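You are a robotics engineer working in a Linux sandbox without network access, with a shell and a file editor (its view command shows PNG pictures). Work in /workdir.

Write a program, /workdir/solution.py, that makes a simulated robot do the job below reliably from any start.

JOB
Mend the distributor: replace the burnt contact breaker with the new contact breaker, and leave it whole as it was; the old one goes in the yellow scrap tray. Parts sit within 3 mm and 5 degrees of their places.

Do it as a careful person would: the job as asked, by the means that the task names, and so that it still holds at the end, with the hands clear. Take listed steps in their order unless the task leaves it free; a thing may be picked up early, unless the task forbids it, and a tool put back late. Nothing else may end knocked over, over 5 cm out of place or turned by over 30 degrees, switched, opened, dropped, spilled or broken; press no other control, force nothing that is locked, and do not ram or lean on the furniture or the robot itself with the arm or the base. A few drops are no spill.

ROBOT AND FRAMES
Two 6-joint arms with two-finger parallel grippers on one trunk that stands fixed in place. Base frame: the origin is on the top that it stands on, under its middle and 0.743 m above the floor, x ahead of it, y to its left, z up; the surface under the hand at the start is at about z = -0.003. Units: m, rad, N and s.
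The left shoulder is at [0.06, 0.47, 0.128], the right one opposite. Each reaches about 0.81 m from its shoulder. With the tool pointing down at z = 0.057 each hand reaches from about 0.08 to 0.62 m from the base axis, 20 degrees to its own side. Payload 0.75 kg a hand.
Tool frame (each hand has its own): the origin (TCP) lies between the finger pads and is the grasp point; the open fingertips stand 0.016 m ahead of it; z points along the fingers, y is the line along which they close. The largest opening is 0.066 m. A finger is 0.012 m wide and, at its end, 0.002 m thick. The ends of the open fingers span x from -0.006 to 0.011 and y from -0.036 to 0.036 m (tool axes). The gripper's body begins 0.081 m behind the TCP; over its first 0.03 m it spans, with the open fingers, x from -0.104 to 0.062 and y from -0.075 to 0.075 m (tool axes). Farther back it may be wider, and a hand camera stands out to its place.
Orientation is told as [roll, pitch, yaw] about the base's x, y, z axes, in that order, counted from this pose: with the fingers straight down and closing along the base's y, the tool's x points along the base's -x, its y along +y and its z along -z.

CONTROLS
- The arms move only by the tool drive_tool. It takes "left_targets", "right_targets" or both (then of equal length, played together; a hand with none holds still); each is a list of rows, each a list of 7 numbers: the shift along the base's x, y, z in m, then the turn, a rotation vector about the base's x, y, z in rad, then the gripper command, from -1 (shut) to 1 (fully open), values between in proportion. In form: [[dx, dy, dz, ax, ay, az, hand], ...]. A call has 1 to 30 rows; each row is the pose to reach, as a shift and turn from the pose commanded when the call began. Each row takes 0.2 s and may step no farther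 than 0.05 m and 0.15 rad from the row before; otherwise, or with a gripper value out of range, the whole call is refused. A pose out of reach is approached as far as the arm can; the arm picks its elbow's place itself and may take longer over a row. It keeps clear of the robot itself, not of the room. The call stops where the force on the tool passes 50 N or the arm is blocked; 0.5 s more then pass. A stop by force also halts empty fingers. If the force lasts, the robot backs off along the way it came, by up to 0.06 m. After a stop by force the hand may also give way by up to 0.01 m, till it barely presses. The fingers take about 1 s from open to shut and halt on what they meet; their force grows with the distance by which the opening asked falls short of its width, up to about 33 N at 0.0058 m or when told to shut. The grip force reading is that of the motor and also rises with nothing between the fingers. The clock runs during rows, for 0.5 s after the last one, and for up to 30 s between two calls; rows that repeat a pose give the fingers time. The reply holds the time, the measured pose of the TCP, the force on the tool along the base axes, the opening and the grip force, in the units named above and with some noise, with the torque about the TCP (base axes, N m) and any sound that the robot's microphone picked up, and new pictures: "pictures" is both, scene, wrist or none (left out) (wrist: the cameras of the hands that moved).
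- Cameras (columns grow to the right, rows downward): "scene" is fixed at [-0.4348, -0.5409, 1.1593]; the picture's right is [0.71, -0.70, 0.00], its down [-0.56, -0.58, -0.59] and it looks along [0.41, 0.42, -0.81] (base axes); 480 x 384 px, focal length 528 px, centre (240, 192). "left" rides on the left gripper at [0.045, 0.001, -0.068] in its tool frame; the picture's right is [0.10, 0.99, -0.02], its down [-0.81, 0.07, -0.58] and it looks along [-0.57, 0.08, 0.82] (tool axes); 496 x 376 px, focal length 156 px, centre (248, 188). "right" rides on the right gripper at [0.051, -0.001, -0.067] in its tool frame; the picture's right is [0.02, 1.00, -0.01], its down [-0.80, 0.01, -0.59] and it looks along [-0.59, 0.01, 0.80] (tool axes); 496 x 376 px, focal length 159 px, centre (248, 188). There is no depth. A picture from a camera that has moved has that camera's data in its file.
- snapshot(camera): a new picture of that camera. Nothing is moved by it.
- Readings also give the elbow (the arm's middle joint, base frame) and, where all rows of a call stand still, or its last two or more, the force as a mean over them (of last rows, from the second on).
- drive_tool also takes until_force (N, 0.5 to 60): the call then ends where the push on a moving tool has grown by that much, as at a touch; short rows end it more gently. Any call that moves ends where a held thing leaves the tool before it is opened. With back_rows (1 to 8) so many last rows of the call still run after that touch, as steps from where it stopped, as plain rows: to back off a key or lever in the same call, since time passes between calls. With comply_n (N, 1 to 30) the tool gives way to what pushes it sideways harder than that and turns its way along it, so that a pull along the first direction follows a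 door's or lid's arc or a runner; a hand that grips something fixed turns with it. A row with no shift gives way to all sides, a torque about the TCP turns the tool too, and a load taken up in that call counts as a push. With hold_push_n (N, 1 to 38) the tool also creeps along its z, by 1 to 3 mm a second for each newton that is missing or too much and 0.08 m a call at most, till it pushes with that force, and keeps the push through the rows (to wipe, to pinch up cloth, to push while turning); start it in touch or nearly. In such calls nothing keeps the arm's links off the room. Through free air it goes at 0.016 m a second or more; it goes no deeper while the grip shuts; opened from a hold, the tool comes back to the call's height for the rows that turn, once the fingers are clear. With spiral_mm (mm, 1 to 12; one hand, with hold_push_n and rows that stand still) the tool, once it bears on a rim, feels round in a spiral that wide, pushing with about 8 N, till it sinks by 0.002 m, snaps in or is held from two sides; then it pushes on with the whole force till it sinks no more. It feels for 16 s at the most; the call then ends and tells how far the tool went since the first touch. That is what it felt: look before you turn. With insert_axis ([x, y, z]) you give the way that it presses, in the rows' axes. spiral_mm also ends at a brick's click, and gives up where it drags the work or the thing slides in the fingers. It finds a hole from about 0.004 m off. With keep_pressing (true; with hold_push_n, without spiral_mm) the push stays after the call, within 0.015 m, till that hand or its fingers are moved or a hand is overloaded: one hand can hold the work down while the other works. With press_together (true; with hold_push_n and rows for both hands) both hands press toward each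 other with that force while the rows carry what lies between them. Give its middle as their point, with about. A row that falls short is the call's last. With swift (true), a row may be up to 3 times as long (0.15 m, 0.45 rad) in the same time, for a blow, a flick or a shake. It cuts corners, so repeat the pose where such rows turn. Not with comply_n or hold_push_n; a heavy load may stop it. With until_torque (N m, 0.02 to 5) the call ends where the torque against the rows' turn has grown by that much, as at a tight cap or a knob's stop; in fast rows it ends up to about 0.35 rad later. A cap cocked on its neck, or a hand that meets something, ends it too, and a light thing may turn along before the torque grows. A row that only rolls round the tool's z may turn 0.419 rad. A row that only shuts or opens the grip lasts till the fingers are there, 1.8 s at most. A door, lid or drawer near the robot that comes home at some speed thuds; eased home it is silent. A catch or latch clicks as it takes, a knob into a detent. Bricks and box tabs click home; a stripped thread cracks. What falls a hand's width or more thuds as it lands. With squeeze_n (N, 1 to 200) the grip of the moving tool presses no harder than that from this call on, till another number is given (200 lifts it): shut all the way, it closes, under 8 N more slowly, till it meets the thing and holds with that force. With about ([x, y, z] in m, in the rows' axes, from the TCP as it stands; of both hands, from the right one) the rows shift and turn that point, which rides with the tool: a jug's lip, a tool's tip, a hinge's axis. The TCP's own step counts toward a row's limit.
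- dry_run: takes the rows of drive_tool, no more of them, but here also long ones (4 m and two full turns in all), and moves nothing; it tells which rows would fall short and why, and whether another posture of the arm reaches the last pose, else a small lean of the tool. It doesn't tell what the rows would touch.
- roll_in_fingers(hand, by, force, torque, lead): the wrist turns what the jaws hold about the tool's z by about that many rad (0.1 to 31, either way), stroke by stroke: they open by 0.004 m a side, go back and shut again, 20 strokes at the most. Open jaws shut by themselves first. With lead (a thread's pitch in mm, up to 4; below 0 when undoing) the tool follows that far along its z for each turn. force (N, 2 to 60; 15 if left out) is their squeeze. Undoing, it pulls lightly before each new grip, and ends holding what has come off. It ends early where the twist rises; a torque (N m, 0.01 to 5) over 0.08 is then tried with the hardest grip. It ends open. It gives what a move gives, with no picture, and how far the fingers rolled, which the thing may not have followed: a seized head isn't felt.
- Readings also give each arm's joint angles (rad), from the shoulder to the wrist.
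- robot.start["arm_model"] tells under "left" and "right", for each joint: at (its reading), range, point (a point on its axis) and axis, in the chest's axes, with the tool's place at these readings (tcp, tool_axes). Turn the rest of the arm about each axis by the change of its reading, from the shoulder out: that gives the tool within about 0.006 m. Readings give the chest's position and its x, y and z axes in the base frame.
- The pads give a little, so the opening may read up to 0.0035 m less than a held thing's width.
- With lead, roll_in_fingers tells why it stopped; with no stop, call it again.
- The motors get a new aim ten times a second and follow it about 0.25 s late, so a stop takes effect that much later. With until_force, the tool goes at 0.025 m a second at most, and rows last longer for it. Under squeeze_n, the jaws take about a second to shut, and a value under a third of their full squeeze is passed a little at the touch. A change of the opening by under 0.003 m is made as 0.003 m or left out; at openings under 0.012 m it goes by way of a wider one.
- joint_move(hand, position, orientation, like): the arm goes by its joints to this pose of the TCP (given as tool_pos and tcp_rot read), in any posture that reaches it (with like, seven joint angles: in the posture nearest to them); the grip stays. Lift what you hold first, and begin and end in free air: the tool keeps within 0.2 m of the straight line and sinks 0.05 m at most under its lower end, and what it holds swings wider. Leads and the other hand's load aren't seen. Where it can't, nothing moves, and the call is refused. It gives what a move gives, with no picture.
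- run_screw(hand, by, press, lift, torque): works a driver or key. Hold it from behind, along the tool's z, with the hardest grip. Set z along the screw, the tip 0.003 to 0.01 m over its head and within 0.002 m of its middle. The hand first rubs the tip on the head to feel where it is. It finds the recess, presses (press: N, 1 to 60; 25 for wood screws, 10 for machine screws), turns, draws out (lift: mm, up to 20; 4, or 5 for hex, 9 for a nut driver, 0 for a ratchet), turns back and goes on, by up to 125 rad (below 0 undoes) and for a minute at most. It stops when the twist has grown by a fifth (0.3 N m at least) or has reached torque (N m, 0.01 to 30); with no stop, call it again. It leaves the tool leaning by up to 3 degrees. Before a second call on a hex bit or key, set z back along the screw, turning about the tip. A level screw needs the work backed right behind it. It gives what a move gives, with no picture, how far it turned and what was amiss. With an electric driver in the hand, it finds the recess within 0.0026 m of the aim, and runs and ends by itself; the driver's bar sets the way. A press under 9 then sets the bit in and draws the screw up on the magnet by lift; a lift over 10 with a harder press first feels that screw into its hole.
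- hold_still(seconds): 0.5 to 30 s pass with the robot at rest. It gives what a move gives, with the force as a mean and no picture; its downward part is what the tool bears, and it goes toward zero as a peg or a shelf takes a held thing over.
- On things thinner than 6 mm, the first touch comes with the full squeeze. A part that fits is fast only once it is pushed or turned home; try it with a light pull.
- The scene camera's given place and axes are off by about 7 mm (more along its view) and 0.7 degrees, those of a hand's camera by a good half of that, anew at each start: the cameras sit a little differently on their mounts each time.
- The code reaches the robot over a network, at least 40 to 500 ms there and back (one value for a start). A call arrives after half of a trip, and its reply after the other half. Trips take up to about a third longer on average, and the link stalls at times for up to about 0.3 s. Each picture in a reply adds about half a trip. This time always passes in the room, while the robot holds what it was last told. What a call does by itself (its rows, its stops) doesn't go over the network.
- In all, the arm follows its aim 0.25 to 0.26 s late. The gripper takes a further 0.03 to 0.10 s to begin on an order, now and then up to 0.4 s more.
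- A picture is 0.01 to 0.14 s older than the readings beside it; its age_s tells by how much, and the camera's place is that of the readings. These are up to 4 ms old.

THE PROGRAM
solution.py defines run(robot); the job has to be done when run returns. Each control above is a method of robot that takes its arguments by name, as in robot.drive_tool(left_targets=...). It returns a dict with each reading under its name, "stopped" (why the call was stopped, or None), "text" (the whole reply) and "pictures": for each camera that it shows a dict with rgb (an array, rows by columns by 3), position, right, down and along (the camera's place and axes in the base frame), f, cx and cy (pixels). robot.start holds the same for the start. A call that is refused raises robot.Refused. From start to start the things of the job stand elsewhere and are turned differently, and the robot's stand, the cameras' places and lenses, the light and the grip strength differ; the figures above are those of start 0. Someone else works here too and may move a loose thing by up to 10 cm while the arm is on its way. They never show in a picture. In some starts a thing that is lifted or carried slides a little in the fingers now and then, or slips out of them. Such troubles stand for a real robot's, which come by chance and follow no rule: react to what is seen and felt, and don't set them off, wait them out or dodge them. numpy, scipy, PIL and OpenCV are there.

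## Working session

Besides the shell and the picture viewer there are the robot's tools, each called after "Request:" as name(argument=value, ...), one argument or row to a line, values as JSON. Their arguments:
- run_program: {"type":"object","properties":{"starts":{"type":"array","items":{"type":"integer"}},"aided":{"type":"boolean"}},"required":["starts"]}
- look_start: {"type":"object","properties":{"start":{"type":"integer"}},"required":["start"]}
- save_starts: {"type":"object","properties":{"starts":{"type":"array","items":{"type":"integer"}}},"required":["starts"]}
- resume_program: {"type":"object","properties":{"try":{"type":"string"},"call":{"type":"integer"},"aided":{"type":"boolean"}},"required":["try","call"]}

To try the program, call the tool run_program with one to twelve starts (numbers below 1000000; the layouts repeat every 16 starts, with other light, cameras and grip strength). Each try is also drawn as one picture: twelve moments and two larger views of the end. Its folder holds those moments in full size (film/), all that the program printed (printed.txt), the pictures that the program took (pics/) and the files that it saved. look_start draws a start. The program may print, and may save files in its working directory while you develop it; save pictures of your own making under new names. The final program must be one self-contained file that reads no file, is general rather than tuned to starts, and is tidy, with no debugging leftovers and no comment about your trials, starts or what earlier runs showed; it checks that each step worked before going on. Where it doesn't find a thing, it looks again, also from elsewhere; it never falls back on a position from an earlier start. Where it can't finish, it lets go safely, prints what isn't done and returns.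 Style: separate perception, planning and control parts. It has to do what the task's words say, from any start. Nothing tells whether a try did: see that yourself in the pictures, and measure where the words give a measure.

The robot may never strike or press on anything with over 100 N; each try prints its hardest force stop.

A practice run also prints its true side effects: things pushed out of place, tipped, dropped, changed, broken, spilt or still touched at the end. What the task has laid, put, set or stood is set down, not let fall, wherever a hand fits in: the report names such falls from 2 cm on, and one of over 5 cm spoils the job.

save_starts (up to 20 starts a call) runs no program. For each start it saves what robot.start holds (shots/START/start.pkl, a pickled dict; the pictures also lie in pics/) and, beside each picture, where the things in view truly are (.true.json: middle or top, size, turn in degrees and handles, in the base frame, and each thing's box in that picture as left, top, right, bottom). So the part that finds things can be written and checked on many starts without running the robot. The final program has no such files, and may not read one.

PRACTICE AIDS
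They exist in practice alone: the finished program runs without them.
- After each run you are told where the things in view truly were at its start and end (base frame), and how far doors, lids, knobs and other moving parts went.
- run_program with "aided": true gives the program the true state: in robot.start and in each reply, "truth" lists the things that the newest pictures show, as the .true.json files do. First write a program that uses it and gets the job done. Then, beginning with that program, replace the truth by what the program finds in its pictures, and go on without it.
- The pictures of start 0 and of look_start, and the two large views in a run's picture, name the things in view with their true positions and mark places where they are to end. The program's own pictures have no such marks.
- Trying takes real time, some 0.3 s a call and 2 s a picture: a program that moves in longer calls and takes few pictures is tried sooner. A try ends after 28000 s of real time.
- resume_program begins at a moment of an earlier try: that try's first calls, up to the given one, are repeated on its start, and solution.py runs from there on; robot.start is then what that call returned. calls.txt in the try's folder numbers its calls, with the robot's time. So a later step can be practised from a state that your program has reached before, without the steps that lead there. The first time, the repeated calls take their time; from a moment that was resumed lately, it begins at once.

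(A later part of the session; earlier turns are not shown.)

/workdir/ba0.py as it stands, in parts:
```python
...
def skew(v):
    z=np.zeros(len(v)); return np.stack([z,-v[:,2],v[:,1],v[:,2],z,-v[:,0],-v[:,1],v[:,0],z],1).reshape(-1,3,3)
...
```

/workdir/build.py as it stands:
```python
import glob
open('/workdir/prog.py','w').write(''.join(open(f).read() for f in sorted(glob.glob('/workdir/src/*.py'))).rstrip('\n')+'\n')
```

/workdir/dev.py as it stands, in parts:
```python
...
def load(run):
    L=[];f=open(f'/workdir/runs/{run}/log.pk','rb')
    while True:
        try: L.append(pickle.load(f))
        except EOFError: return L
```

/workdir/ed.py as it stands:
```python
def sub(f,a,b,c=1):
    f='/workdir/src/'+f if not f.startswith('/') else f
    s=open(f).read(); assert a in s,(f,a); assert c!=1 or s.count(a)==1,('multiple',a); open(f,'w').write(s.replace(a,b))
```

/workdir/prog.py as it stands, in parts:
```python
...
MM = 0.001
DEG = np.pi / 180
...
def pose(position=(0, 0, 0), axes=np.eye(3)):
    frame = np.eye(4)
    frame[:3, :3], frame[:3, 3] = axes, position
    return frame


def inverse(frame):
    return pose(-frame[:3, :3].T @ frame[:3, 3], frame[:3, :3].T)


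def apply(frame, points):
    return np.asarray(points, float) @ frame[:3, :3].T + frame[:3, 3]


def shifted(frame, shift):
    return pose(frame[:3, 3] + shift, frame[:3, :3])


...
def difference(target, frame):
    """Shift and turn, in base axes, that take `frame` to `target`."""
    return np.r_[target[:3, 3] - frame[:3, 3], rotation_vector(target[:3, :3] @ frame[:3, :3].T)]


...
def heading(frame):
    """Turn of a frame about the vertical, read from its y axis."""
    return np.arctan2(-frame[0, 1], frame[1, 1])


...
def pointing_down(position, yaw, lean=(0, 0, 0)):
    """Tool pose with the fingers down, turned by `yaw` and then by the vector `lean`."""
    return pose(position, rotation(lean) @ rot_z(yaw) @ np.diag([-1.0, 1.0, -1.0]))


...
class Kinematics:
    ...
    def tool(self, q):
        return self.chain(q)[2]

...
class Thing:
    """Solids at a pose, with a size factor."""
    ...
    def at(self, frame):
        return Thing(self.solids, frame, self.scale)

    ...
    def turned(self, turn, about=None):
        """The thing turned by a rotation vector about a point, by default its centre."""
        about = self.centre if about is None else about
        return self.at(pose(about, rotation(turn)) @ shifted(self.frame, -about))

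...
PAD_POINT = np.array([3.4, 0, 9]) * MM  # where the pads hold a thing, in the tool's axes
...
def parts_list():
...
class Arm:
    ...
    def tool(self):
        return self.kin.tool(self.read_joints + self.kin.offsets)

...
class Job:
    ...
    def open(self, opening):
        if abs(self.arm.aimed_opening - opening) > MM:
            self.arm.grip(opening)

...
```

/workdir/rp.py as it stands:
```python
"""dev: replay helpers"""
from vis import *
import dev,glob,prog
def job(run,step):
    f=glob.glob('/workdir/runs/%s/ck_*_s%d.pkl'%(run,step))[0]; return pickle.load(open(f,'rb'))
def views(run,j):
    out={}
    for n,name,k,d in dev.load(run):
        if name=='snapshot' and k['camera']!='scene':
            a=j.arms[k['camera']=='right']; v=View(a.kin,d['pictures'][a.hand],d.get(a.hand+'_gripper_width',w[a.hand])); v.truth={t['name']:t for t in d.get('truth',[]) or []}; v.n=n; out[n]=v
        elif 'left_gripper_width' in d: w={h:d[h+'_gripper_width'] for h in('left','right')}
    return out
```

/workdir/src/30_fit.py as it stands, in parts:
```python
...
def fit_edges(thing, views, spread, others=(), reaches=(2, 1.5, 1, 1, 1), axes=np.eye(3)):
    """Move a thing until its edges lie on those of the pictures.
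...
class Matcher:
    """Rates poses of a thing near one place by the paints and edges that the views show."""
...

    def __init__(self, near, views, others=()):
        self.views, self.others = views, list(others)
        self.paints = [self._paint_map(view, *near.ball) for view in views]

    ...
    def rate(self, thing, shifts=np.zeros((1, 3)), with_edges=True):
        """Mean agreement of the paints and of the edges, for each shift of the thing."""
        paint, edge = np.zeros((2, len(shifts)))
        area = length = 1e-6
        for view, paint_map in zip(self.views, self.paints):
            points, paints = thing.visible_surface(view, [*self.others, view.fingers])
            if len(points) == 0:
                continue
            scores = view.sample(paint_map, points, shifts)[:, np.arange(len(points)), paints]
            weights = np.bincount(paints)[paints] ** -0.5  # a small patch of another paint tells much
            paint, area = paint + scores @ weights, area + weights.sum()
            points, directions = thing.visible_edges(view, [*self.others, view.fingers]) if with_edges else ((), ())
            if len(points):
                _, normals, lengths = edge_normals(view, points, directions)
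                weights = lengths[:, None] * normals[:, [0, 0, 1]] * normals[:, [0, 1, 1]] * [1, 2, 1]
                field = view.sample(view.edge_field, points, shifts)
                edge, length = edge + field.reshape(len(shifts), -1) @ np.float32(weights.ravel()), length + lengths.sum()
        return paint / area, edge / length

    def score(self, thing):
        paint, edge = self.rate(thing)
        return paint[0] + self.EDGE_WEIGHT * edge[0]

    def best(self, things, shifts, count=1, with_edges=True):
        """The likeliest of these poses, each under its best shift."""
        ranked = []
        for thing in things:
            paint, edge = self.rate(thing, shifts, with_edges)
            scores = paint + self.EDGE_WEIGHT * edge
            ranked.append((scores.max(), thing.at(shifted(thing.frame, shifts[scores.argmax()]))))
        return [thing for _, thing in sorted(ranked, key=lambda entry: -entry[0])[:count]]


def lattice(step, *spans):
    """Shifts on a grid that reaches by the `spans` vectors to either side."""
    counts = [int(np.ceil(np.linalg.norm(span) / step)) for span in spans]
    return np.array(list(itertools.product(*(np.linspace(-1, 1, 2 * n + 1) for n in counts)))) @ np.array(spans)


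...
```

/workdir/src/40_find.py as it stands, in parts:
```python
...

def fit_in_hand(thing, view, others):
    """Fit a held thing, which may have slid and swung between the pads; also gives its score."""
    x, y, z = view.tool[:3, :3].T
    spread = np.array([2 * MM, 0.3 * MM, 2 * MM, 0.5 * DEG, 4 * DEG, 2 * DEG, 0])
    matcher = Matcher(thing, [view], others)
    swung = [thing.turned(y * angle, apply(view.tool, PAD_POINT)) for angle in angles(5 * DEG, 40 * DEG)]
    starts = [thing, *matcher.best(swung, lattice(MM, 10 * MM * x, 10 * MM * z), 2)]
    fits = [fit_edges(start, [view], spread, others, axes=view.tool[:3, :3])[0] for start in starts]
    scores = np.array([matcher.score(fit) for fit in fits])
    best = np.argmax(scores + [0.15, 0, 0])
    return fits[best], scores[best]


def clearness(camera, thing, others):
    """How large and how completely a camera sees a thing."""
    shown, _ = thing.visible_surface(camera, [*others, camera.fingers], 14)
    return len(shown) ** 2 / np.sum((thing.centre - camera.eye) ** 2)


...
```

View /workdir/view/a.png

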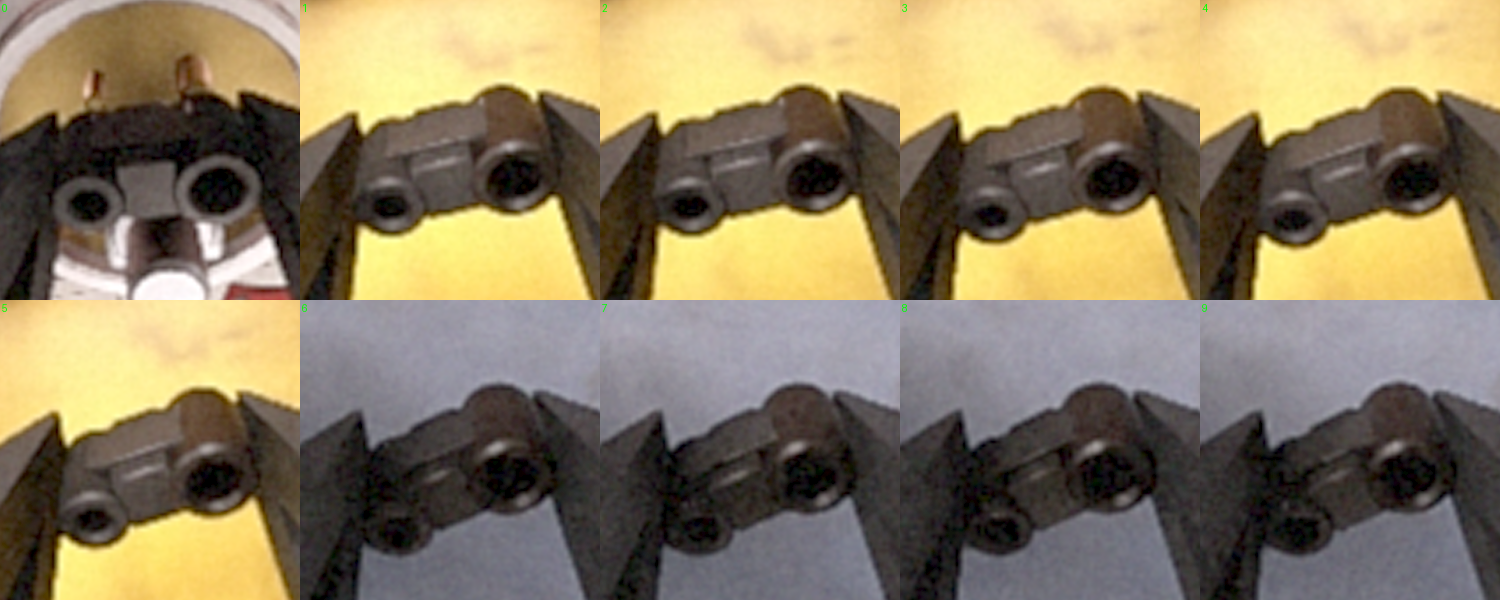

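```bash
cd /workdir
python - <<'E'
from ed import sub
s=open('src/40_find.py').read()
a=s.index('def fit_in_hand'); b=s.index('def clearness')
s=s[:a]+'''def fit_in_hand(thing, view, others, is_round):
    """Fit a held thing, which may have slid and turned between the pads; also gives its score."""
    axes, pads = view.tool[:3, :3], apply(view.tool, PAD_POINT)
    spread = np.array([2 * MM, 0.4 * MM, 2 * MM, DEG, 3 * DEG, 0 if is_round else 3 * DEG, 0])
    shifts = lattice(0.8 * MM, 8 * MM * axes[:, 0], 8 * MM * axes[:, 2])
    turns = [5 * DEG * (swing * axes[:, 1] + spin * thing.frame[:3, 2])
             for swing in (0, -1, 1) for spin in ((0,) if is_round else (0, -1, 1, -2, 2))]
    matcher = Matcher(thing, [view], others, paint_weight=0.25)
    best = fit_edges(thing, [view], spread, others, axes=axes)[0]
    for _ in range(6):
        starts = matcher.best([best.turned(turn, pads) for turn in turns], shifts, 2)
        rival = max((fit_edges(start, [view], spread, others, axes=axes)[0] for start in starts), key=matcher.score)
        if matcher.score(rival) < matcher.score(best) + 0.05:
            break
        best = rival
    return best, matcher.score(best)


'''+s[b:]
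open('src/40_find.py','w').write(s)
sub('30_fit.py','''    def __init__(self, near, views, others=()):
        self.views, self.others = views, list(others)''','''    def __init__(self, near, views, others=(), paint_weight=1.0):
        self.views, self.others, self.paint_weight = views, list(others), paint_weight''')
sub('30_fit.py','''        return paint / area, edge / length

    def score(self, thing):
        paint, edge = self.rate(thing)
        return paint[0] + self.EDGE_WEIGHT * edge[0]
''','''        return self.paint_weight * paint / area + self.EDGE_WEIGHT * edge / length

    def score(self, thing):
        return self.rate(thing)[0]
''')
sub('30_fit.py','''            paint, edge = self.rate(thing, shifts, with_edges)
            scores = paint + self.EDGE_WEIGHT * edge
''','''            scores = self.rate(thing, shifts, with_edges)
''')
sub('30_fit.py','"""Mean agreement of the paints and of the edges, for each shift of the thing."""','"""How well paints and edges agree, for each shift of the thing."""')
E
python build.py
cat > t22.py <<'E'
from rp import *
import sys,time,os
if not os.path.exists('hand2.pkl'):
  D=[]
  for r in ('016_start0','016_start1'):
    j=job(r,4); V=views(r,j); b=j.bench; P=dict(zip(['cap','rot','dus','bur','new'],parts_list())); step=None; cnt={}
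    N=dict(zip(P,['distributor cap','rotor arm','dust shield','burnt contact breaker','contact breaker']))
    for l in open('runs/%s/out.txt'%r):
        if '=====' in l: step=['','cap','rot','dus','bur','new'][int(l.split()[2])]
        if 'in hand' in l:
            n=int(l.split()[0][1:]); p=P[step]; v=V[n]; cnt[step]=cnt.get(step,0)+1
            if cnt[step]>3 and cnt[step]%7: continue
            oth=[b.body,*b.stand]
            g=pointing_down(np.multiply(p.holds[0].point,b.scale*MM),heading(v.tool)-v.truth[N[step]]['yaw']*DEG)@pose(-PAD_POINT)
            t=Thing(p.solids,v.tool@inverse(g),b.scale); x,y,z=v.tool[:3,:3].T
            t,=Matcher(t,[v],oth,.25).best([t],lattice(.5*MM,4*MM*x,4*MM*z))
            t=fit_edges(t,[v],np.array([MM,.3*MM,MM,.5*DEG,.3*DEG,1*DEG,0]),oth,axes=v.tool[:3,:3])[0]
            D.append((r,n,step,v,t,oth))
  pickle.dump(D,open('hand2.pkl','wb'))
D=pickle.load(open('hand2.pkl','rb')); rng=np.random.default_rng(0)
for r,n,step,v,t,oth in D[int(sys.argv[1])::2]:
    out=[]; t0=time.time()
    for k in range(5):
        A=v.tool[:3,:3]; amp=[0,1,1,1,2][k]
        p=t.turned(A@(rng.uniform(-9,9,3)*[0,1,step!='dus']*DEG*amp),apply(v.tool,PAD_POINT)); p=p.at(shifted(p.frame,A@(rng.uniform(-4,4,3)*[1,0,1]*MM*amp)))
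        f,sc=fit_in_hand(p,v,oth,step=='dus'); d=difference(inverse(v.tool)@f.frame,inverse(v.tool)@t.frame)
        out.append('[%4.1f %4.1f %4.1f|%3.0f %3.0f %3.0f] %.2f'%(*d[:3]/MM,*d[3:]/DEG,sc))
    print(r[-1],n,step,*out,'%.1fs'%((time.time()-t0)/5),flush=True)
E
python t22.py 99; (python t22.py 0 > /tmp/a.txt & python t22.py 1 > /tmp/b.txt; wait); sort /tmp/a.txt /tmp/b.txt
```

```text
0 115 cap [-0.1  0.0 -0.1| -0  -0  -0] 1.65 [-0.0  0.1 -0.1| -0  -0  -0] 1.65 [-0.5 -0.4 -0.1|  0  -0  -0] 1.63 [-0.1  0.1 -0.1| -0  -0  -0] 1.62 [-0.4 -0.5  0.1|  0  -0   0] 1.63 1.7s
0 122 cap [-0.1  0.0 -0.1|  0  -0   0] 1.87 [-0.1  0.0 -0.1| -0  -0   0] 1.86 [-0.1 -0.1 -0.0|  0  -0   0] 1.85 [-0.1  0.0 -0.1| -0  -0  -0] 1.86 [-0.1 -0.2  0.0|  0  -0   1] 1.83 1.6s
0 180 rot [ 0.1  0.0 -0.5|  0  -2   0] 1.62 [ 0.1 -0.0 -0.5|  0  -2   0] 1.62 [ 0.1  0.0 -0.5| -0  -2   0] 1.62 [-0.0  0.0  0.6| -0   3   0] 1.58 [ 0.1  0.0 -0.5|  0  -3   0] 1.62 0.3s
0 187 rot [ 0.0  0.0 -0.4| -0  -2  -0] 1.90 [ 0.0  0.0 -0.3|  0  -1   0] 1.93 [ 0.1  0.0 -0.4| -0  -2  -0] 1.93 [-0.1  0.0  0.2| -0   1  -0] 1.88 [ 0.0  0.0 -0.4| -0  -2  -0] 1.89 0.3s
0 248 dus [-0.1 -0.0  0.1|  0  -1   0] 2.28 [-0.1 -0.0  0.1|  0  -1  -0] 2.28 [-0.2 -0.0  0.1|  0  -1  -0] 2.28 [-0.1 -0.0  0.1|  0  -1  -0] 2.28 [ 0.2  0.0 -0.3| -0   2  -0] 2.24 0.1s
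0 255 dus [-0.1  0.0  0.1| -0  -1  -0] 2.86 [-0.1 -0.0  0.1|  0  -0   0] 2.84 [-0.1  0.0  0.1| -0  -0  -0] 2.86 [-0.2  0.0  0.1| -0  -1   0] 2.86 [-0.1  0.0  0.1| -0  -1  -0] 2.86 0.1s
0 325 bur [-0.8  0.3  0.9| -0  -1  -0] 1.28 [-2.4  0.1  2.7|  0  -2   1] 1.29 [-2.8  0.1  2.6|  0  -4   1] 1.31 [-1.2  0.3  1.4| -0  -1   0] 1.28 [-3.3  0.5  3.0| -1  -4  -0] 1.28 0.4s
0 336 bur [ 0.4  0.2 -1.0| -0  -2  -1] 1.38 [ 0.8  0.3 -1.7| -1  -2  -1] 1.40 [ 0.9  0.2 -1.8| -0  -2  -1] 1.42 [ 0.8  0.3 -1.7| -1  -2  -1] 1.41 [ 1.1  0.5 -2.2| -1  -3  -1] 1.45 0.3s
0 347 bur [ 1.3  0.3 -2.7| -1  -3  -1] 1.43 [ 1.2  0.4 -2.4| -1  -3  -1] 1.42 [ 1.3  0.4 -2.7| -1  -3  -1] 1.43 [ 1.2  0.3 -2.3| -1  -2  -1] 1.42 [ 0.9  0.1 -1.7|  0  -2  -1] 1.40 0.4s
0 363 bur [ 1.1  0.3 -2.3| -1  -3  -1] 1.44 [ 0.9  0.4 -1.8| -1  -2  -2] 1.43 [ 1.0  0.3 -2.2| -1  -3  -1] 1.44 [ 1.0  0.3 -2.1| -1  -2  -2] 1.45 [ 0.8  0.1 -1.7|  0  -2  -1] 1.43 0.4s
0 404 bur [ 1.5  0.3 -2.9| -1  -3  -1] 1.34 [ 1.4  0.3 -2.6| -0  -3  -1] 1.36 [ 0.6  0.1 -1.2| -0  -1  -1] 1.31 [ 1.4  0.3 -2.7| -0  -3  -2] 1.34 [ 1.1  0.4 -2.0| -1  -2  -2] 1.33 0.3s
0 494 new [ 0.1 -0.0 -0.6|  0  -1  -0] 1.80 [ 0.0  0.0 -0.4|  0  -1  -0] 1.80 [ 0.1 -0.0 -0.5|  0  -1   0] 1.80 [ 0.1  0.0 -0.6|  0  -1  -0] 1.80 [ 0.1 -0.0 -0.6|  0  -1  -0] 1.81 0.3s
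0 499 new [-0.1 -0.0  0.1|  0  -0  -0] 1.70 [ 0.1 -0.1  0.2|  0   1  -0] 1.69 [ 0.1 -0.1 -0.3|  0  -0   0] 1.69 [-0.0 -0.1 -0.0|  0  -0  -0] 1.69 [-0.1  0.4  0.1| -1  -0  -1] 1.70 0.4s
0 508 new [ 0.1 -0.0 -1.0|  0  -2   0] 1.66 [ 0.2 -0.0 -0.8|  0  -1   0] 1.64 [ 0.1 -0.2 -1.0|  1  -3   1] 1.67 [ 0.1 -0.2 -1.1|  1  -3   1] 1.67 [-0.2  0.3 -0.3| -1  -2  -0] 1.63 0.3s
0 532 new [ 0.1 -0.0 -1.0|  0  -2  -0] 1.67 [ 0.4 -0.1 -1.4|  0  -2   1] 1.67 [ 0.1 -0.1 -1.4|  0  -3   1] 1.68 [-0.1 -0.1 -0.7|  0  -3   1] 1.69 [-0.2  0.1 -0.6|  0  -2  -0] 1.67 0.3s
0 584 new [ 0.1 -0.0 -1.0|  0  -2  -0] 1.65 [ 0.4 -0.1 -1.4|  0  -2   0] 1.64 [ 0.2 -0.1 -1.5|  0  -3   0] 1.66 [-0.1 -0.1 -0.7|  0  -3   1] 1.66 [ 0.2  0.0 -1.4| -0  -3  -0] 1.65 0.3s
1 122 cap [-0.2  0.0 -0.2|  0  -0  -0] 1.67 [ 0.6 -0.2  0.0|  0   1  -1] 1.42 [-0.2  0.0 -0.2|  0  -0  -0] 1.67 [-0.2  0.1 -0.2| -0  -0  -0] 1.67 [-0.3  0.0 -0.2|  0  -1   0] 1.66 1.5s
1 128 cap [-0.2  0.0 -0.2|  0  -0   0] 1.92 [-0.2  0.0 -0.2|  0  -0   0] 1.92 [-0.2  0.1 -0.2| -0  -1   0] 1.92 [-0.2  0.1 -0.2| -0  -0   0] 1.91 [-0.2  0.0 -0.2|  0  -0   0] 1.92 1.7s
1 190 rot [ 0.3  0.1  0.5| -0   2  -0] 1.76 [ 0.1 -0.2  0.4|  1   2  -0] 1.74 [ 0.2 -0.0  0.8|  0   2   0] 1.74 [-6.8  0.2  5.6|  0  -9   2] 1.80 [ 3.6  1.2  1.3|  0  -1   0] 1.29 0.4s
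1 198 rot [-0.5  0.1  2.3| -0   3  -0] 1.78 [ 0.0  0.0 -0.4|  0  -2   0] 1.76 [-0.0  0.0 -0.3|  1  -2   1] 1.76 [-7.9  0.2  4.9| -0 -12   2] 1.66 [-0.0  0.1 -0.2|  0  -2   1] 1.77 0.4s
1 263 dus [ 0.1  0.1 -0.3|  0   1   0] 2.21 [ 0.0  0.1 -0.1|  1   1   0] 2.22 [ 0.0  0.1 -0.2|  1   1   0] 2.22 [ 0.0  0.1 -0.2|  1   1   0] 2.22 [ 0.0  0.1 -0.2|  1   1  -0] 2.23 0.2s
1 270 dus [-0.1  0.0  0.1| -0  -0   0] 2.68 [-0.0  0.0 -0.0| -0   0   0] 2.64 [-0.1  0.0  0.1| -0  -0   0] 2.67 [-0.0  0.0 -0.0| -0   0  -0] 2.65 [-0.1  0.0  0.1|  0  -0  -0] 2.68 0.1s
1 337 bur [ 0.1 -0.0  0.1|  0   1  -0] 1.47 [ 0.1 -0.2  0.2|  0   1  -1] 1.44 [ 0.3  0.0 -0.3|  0   1   1] 1.48 [ 0.3  0.2 -0.5| -0   0  -0] 1.49 [ 0.6 -0.3 -1.0|  0  -0   1] 1.39 0.4s
1 347 bur [ 0.3  0.0 -0.9| -0  -2   0] 1.70 [ 0.0  0.1 -0.3| -0  -1  -1] 1.72 [ 0.1 -0.1 -0.5|  0  -1   0] 1.69 [ 0.1  0.1 -0.6| -0  -1   0] 1.74 [ 0.1 -0.4 -0.7|  1  -2   1] 1.66 0.3s
1 349 bur [ 0.4  0.0 -0.9| -0  -1  -1] 1.53 [ 1.0  0.1 -2.7| -0  -5  -1] 1.58 [ 0.6  0.0 -1.4| -0  -2  -0] 1.56 [ 0.7  0.1 -1.7| -0  -3  -1] 1.57 [ 0.8  0.1 -1.9| -0  -3  -1] 1.54 0.3s
1 375 bur [ 0.4  0.0 -1.1|  0  -2  -1] 1.57 [ 1.0  0.1 -2.6| -0  -5  -1] 1.58 [ 0.7 -0.0 -1.3| -0  -1  -0] 1.54 [ 0.7  0.1 -1.7| -0  -3  -1] 1.60 [ 0.7  0.1 -1.8| -0  -3  -1] 1.60 0.3s
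1 408 bur [ 0.1  0.0 -0.6| -0  -1  -0] 1.73 [ 0.3  0.1 -0.9| -0  -2  -0] 1.74 [ 0.2  0.1 -0.8| -1  -2  -0] 1.74 [-0.2  0.1  0.3| -0  -0  -0] 1.74 [-0.2  0.3  0.3| -1  -0  -1] 1.75 0.3s
1 447 bur [ 0.5  0.1 -1.2| -0  -2  -1] 1.64 [ 0.7  0.2 -2.1| -0  -4  -2] 1.63 [ 1.0  0.3 -2.5| -1  -5  -2] 1.63 [ 0.6  0.2 -1.4| -1  -2  -2] 1.65 [ 0.8  0.2 -1.8| -0  -3  -2] 1.66 0.3s
1 497 bur [-0.7  0.0  1.1|  0   0  -3] 1.39 [-0.6  0.0  1.0| -0  -0  -4] 1.37 [-1.0  0.0  1.8|  0   1  -4] 1.40 [-0.7  0.1  1.0| -0  -0  -4] 1.38 [-0.6  0.1  0.7| -1  -1  -4] 1.38 0.3s
1 536 bur [-0.5  0.0  1.0|  0   1  -3] 1.47 [-0.3  0.1  0.9| -0   1  -4] 1.43 [-0.7 -0.0  1.6|  0   2  -2] 1.46 [-0.9  0.0  2.0|  0   2  -2] 1.46 [-1.1  0.3  2.5| -1   3  -3] 1.47 0.3s
```

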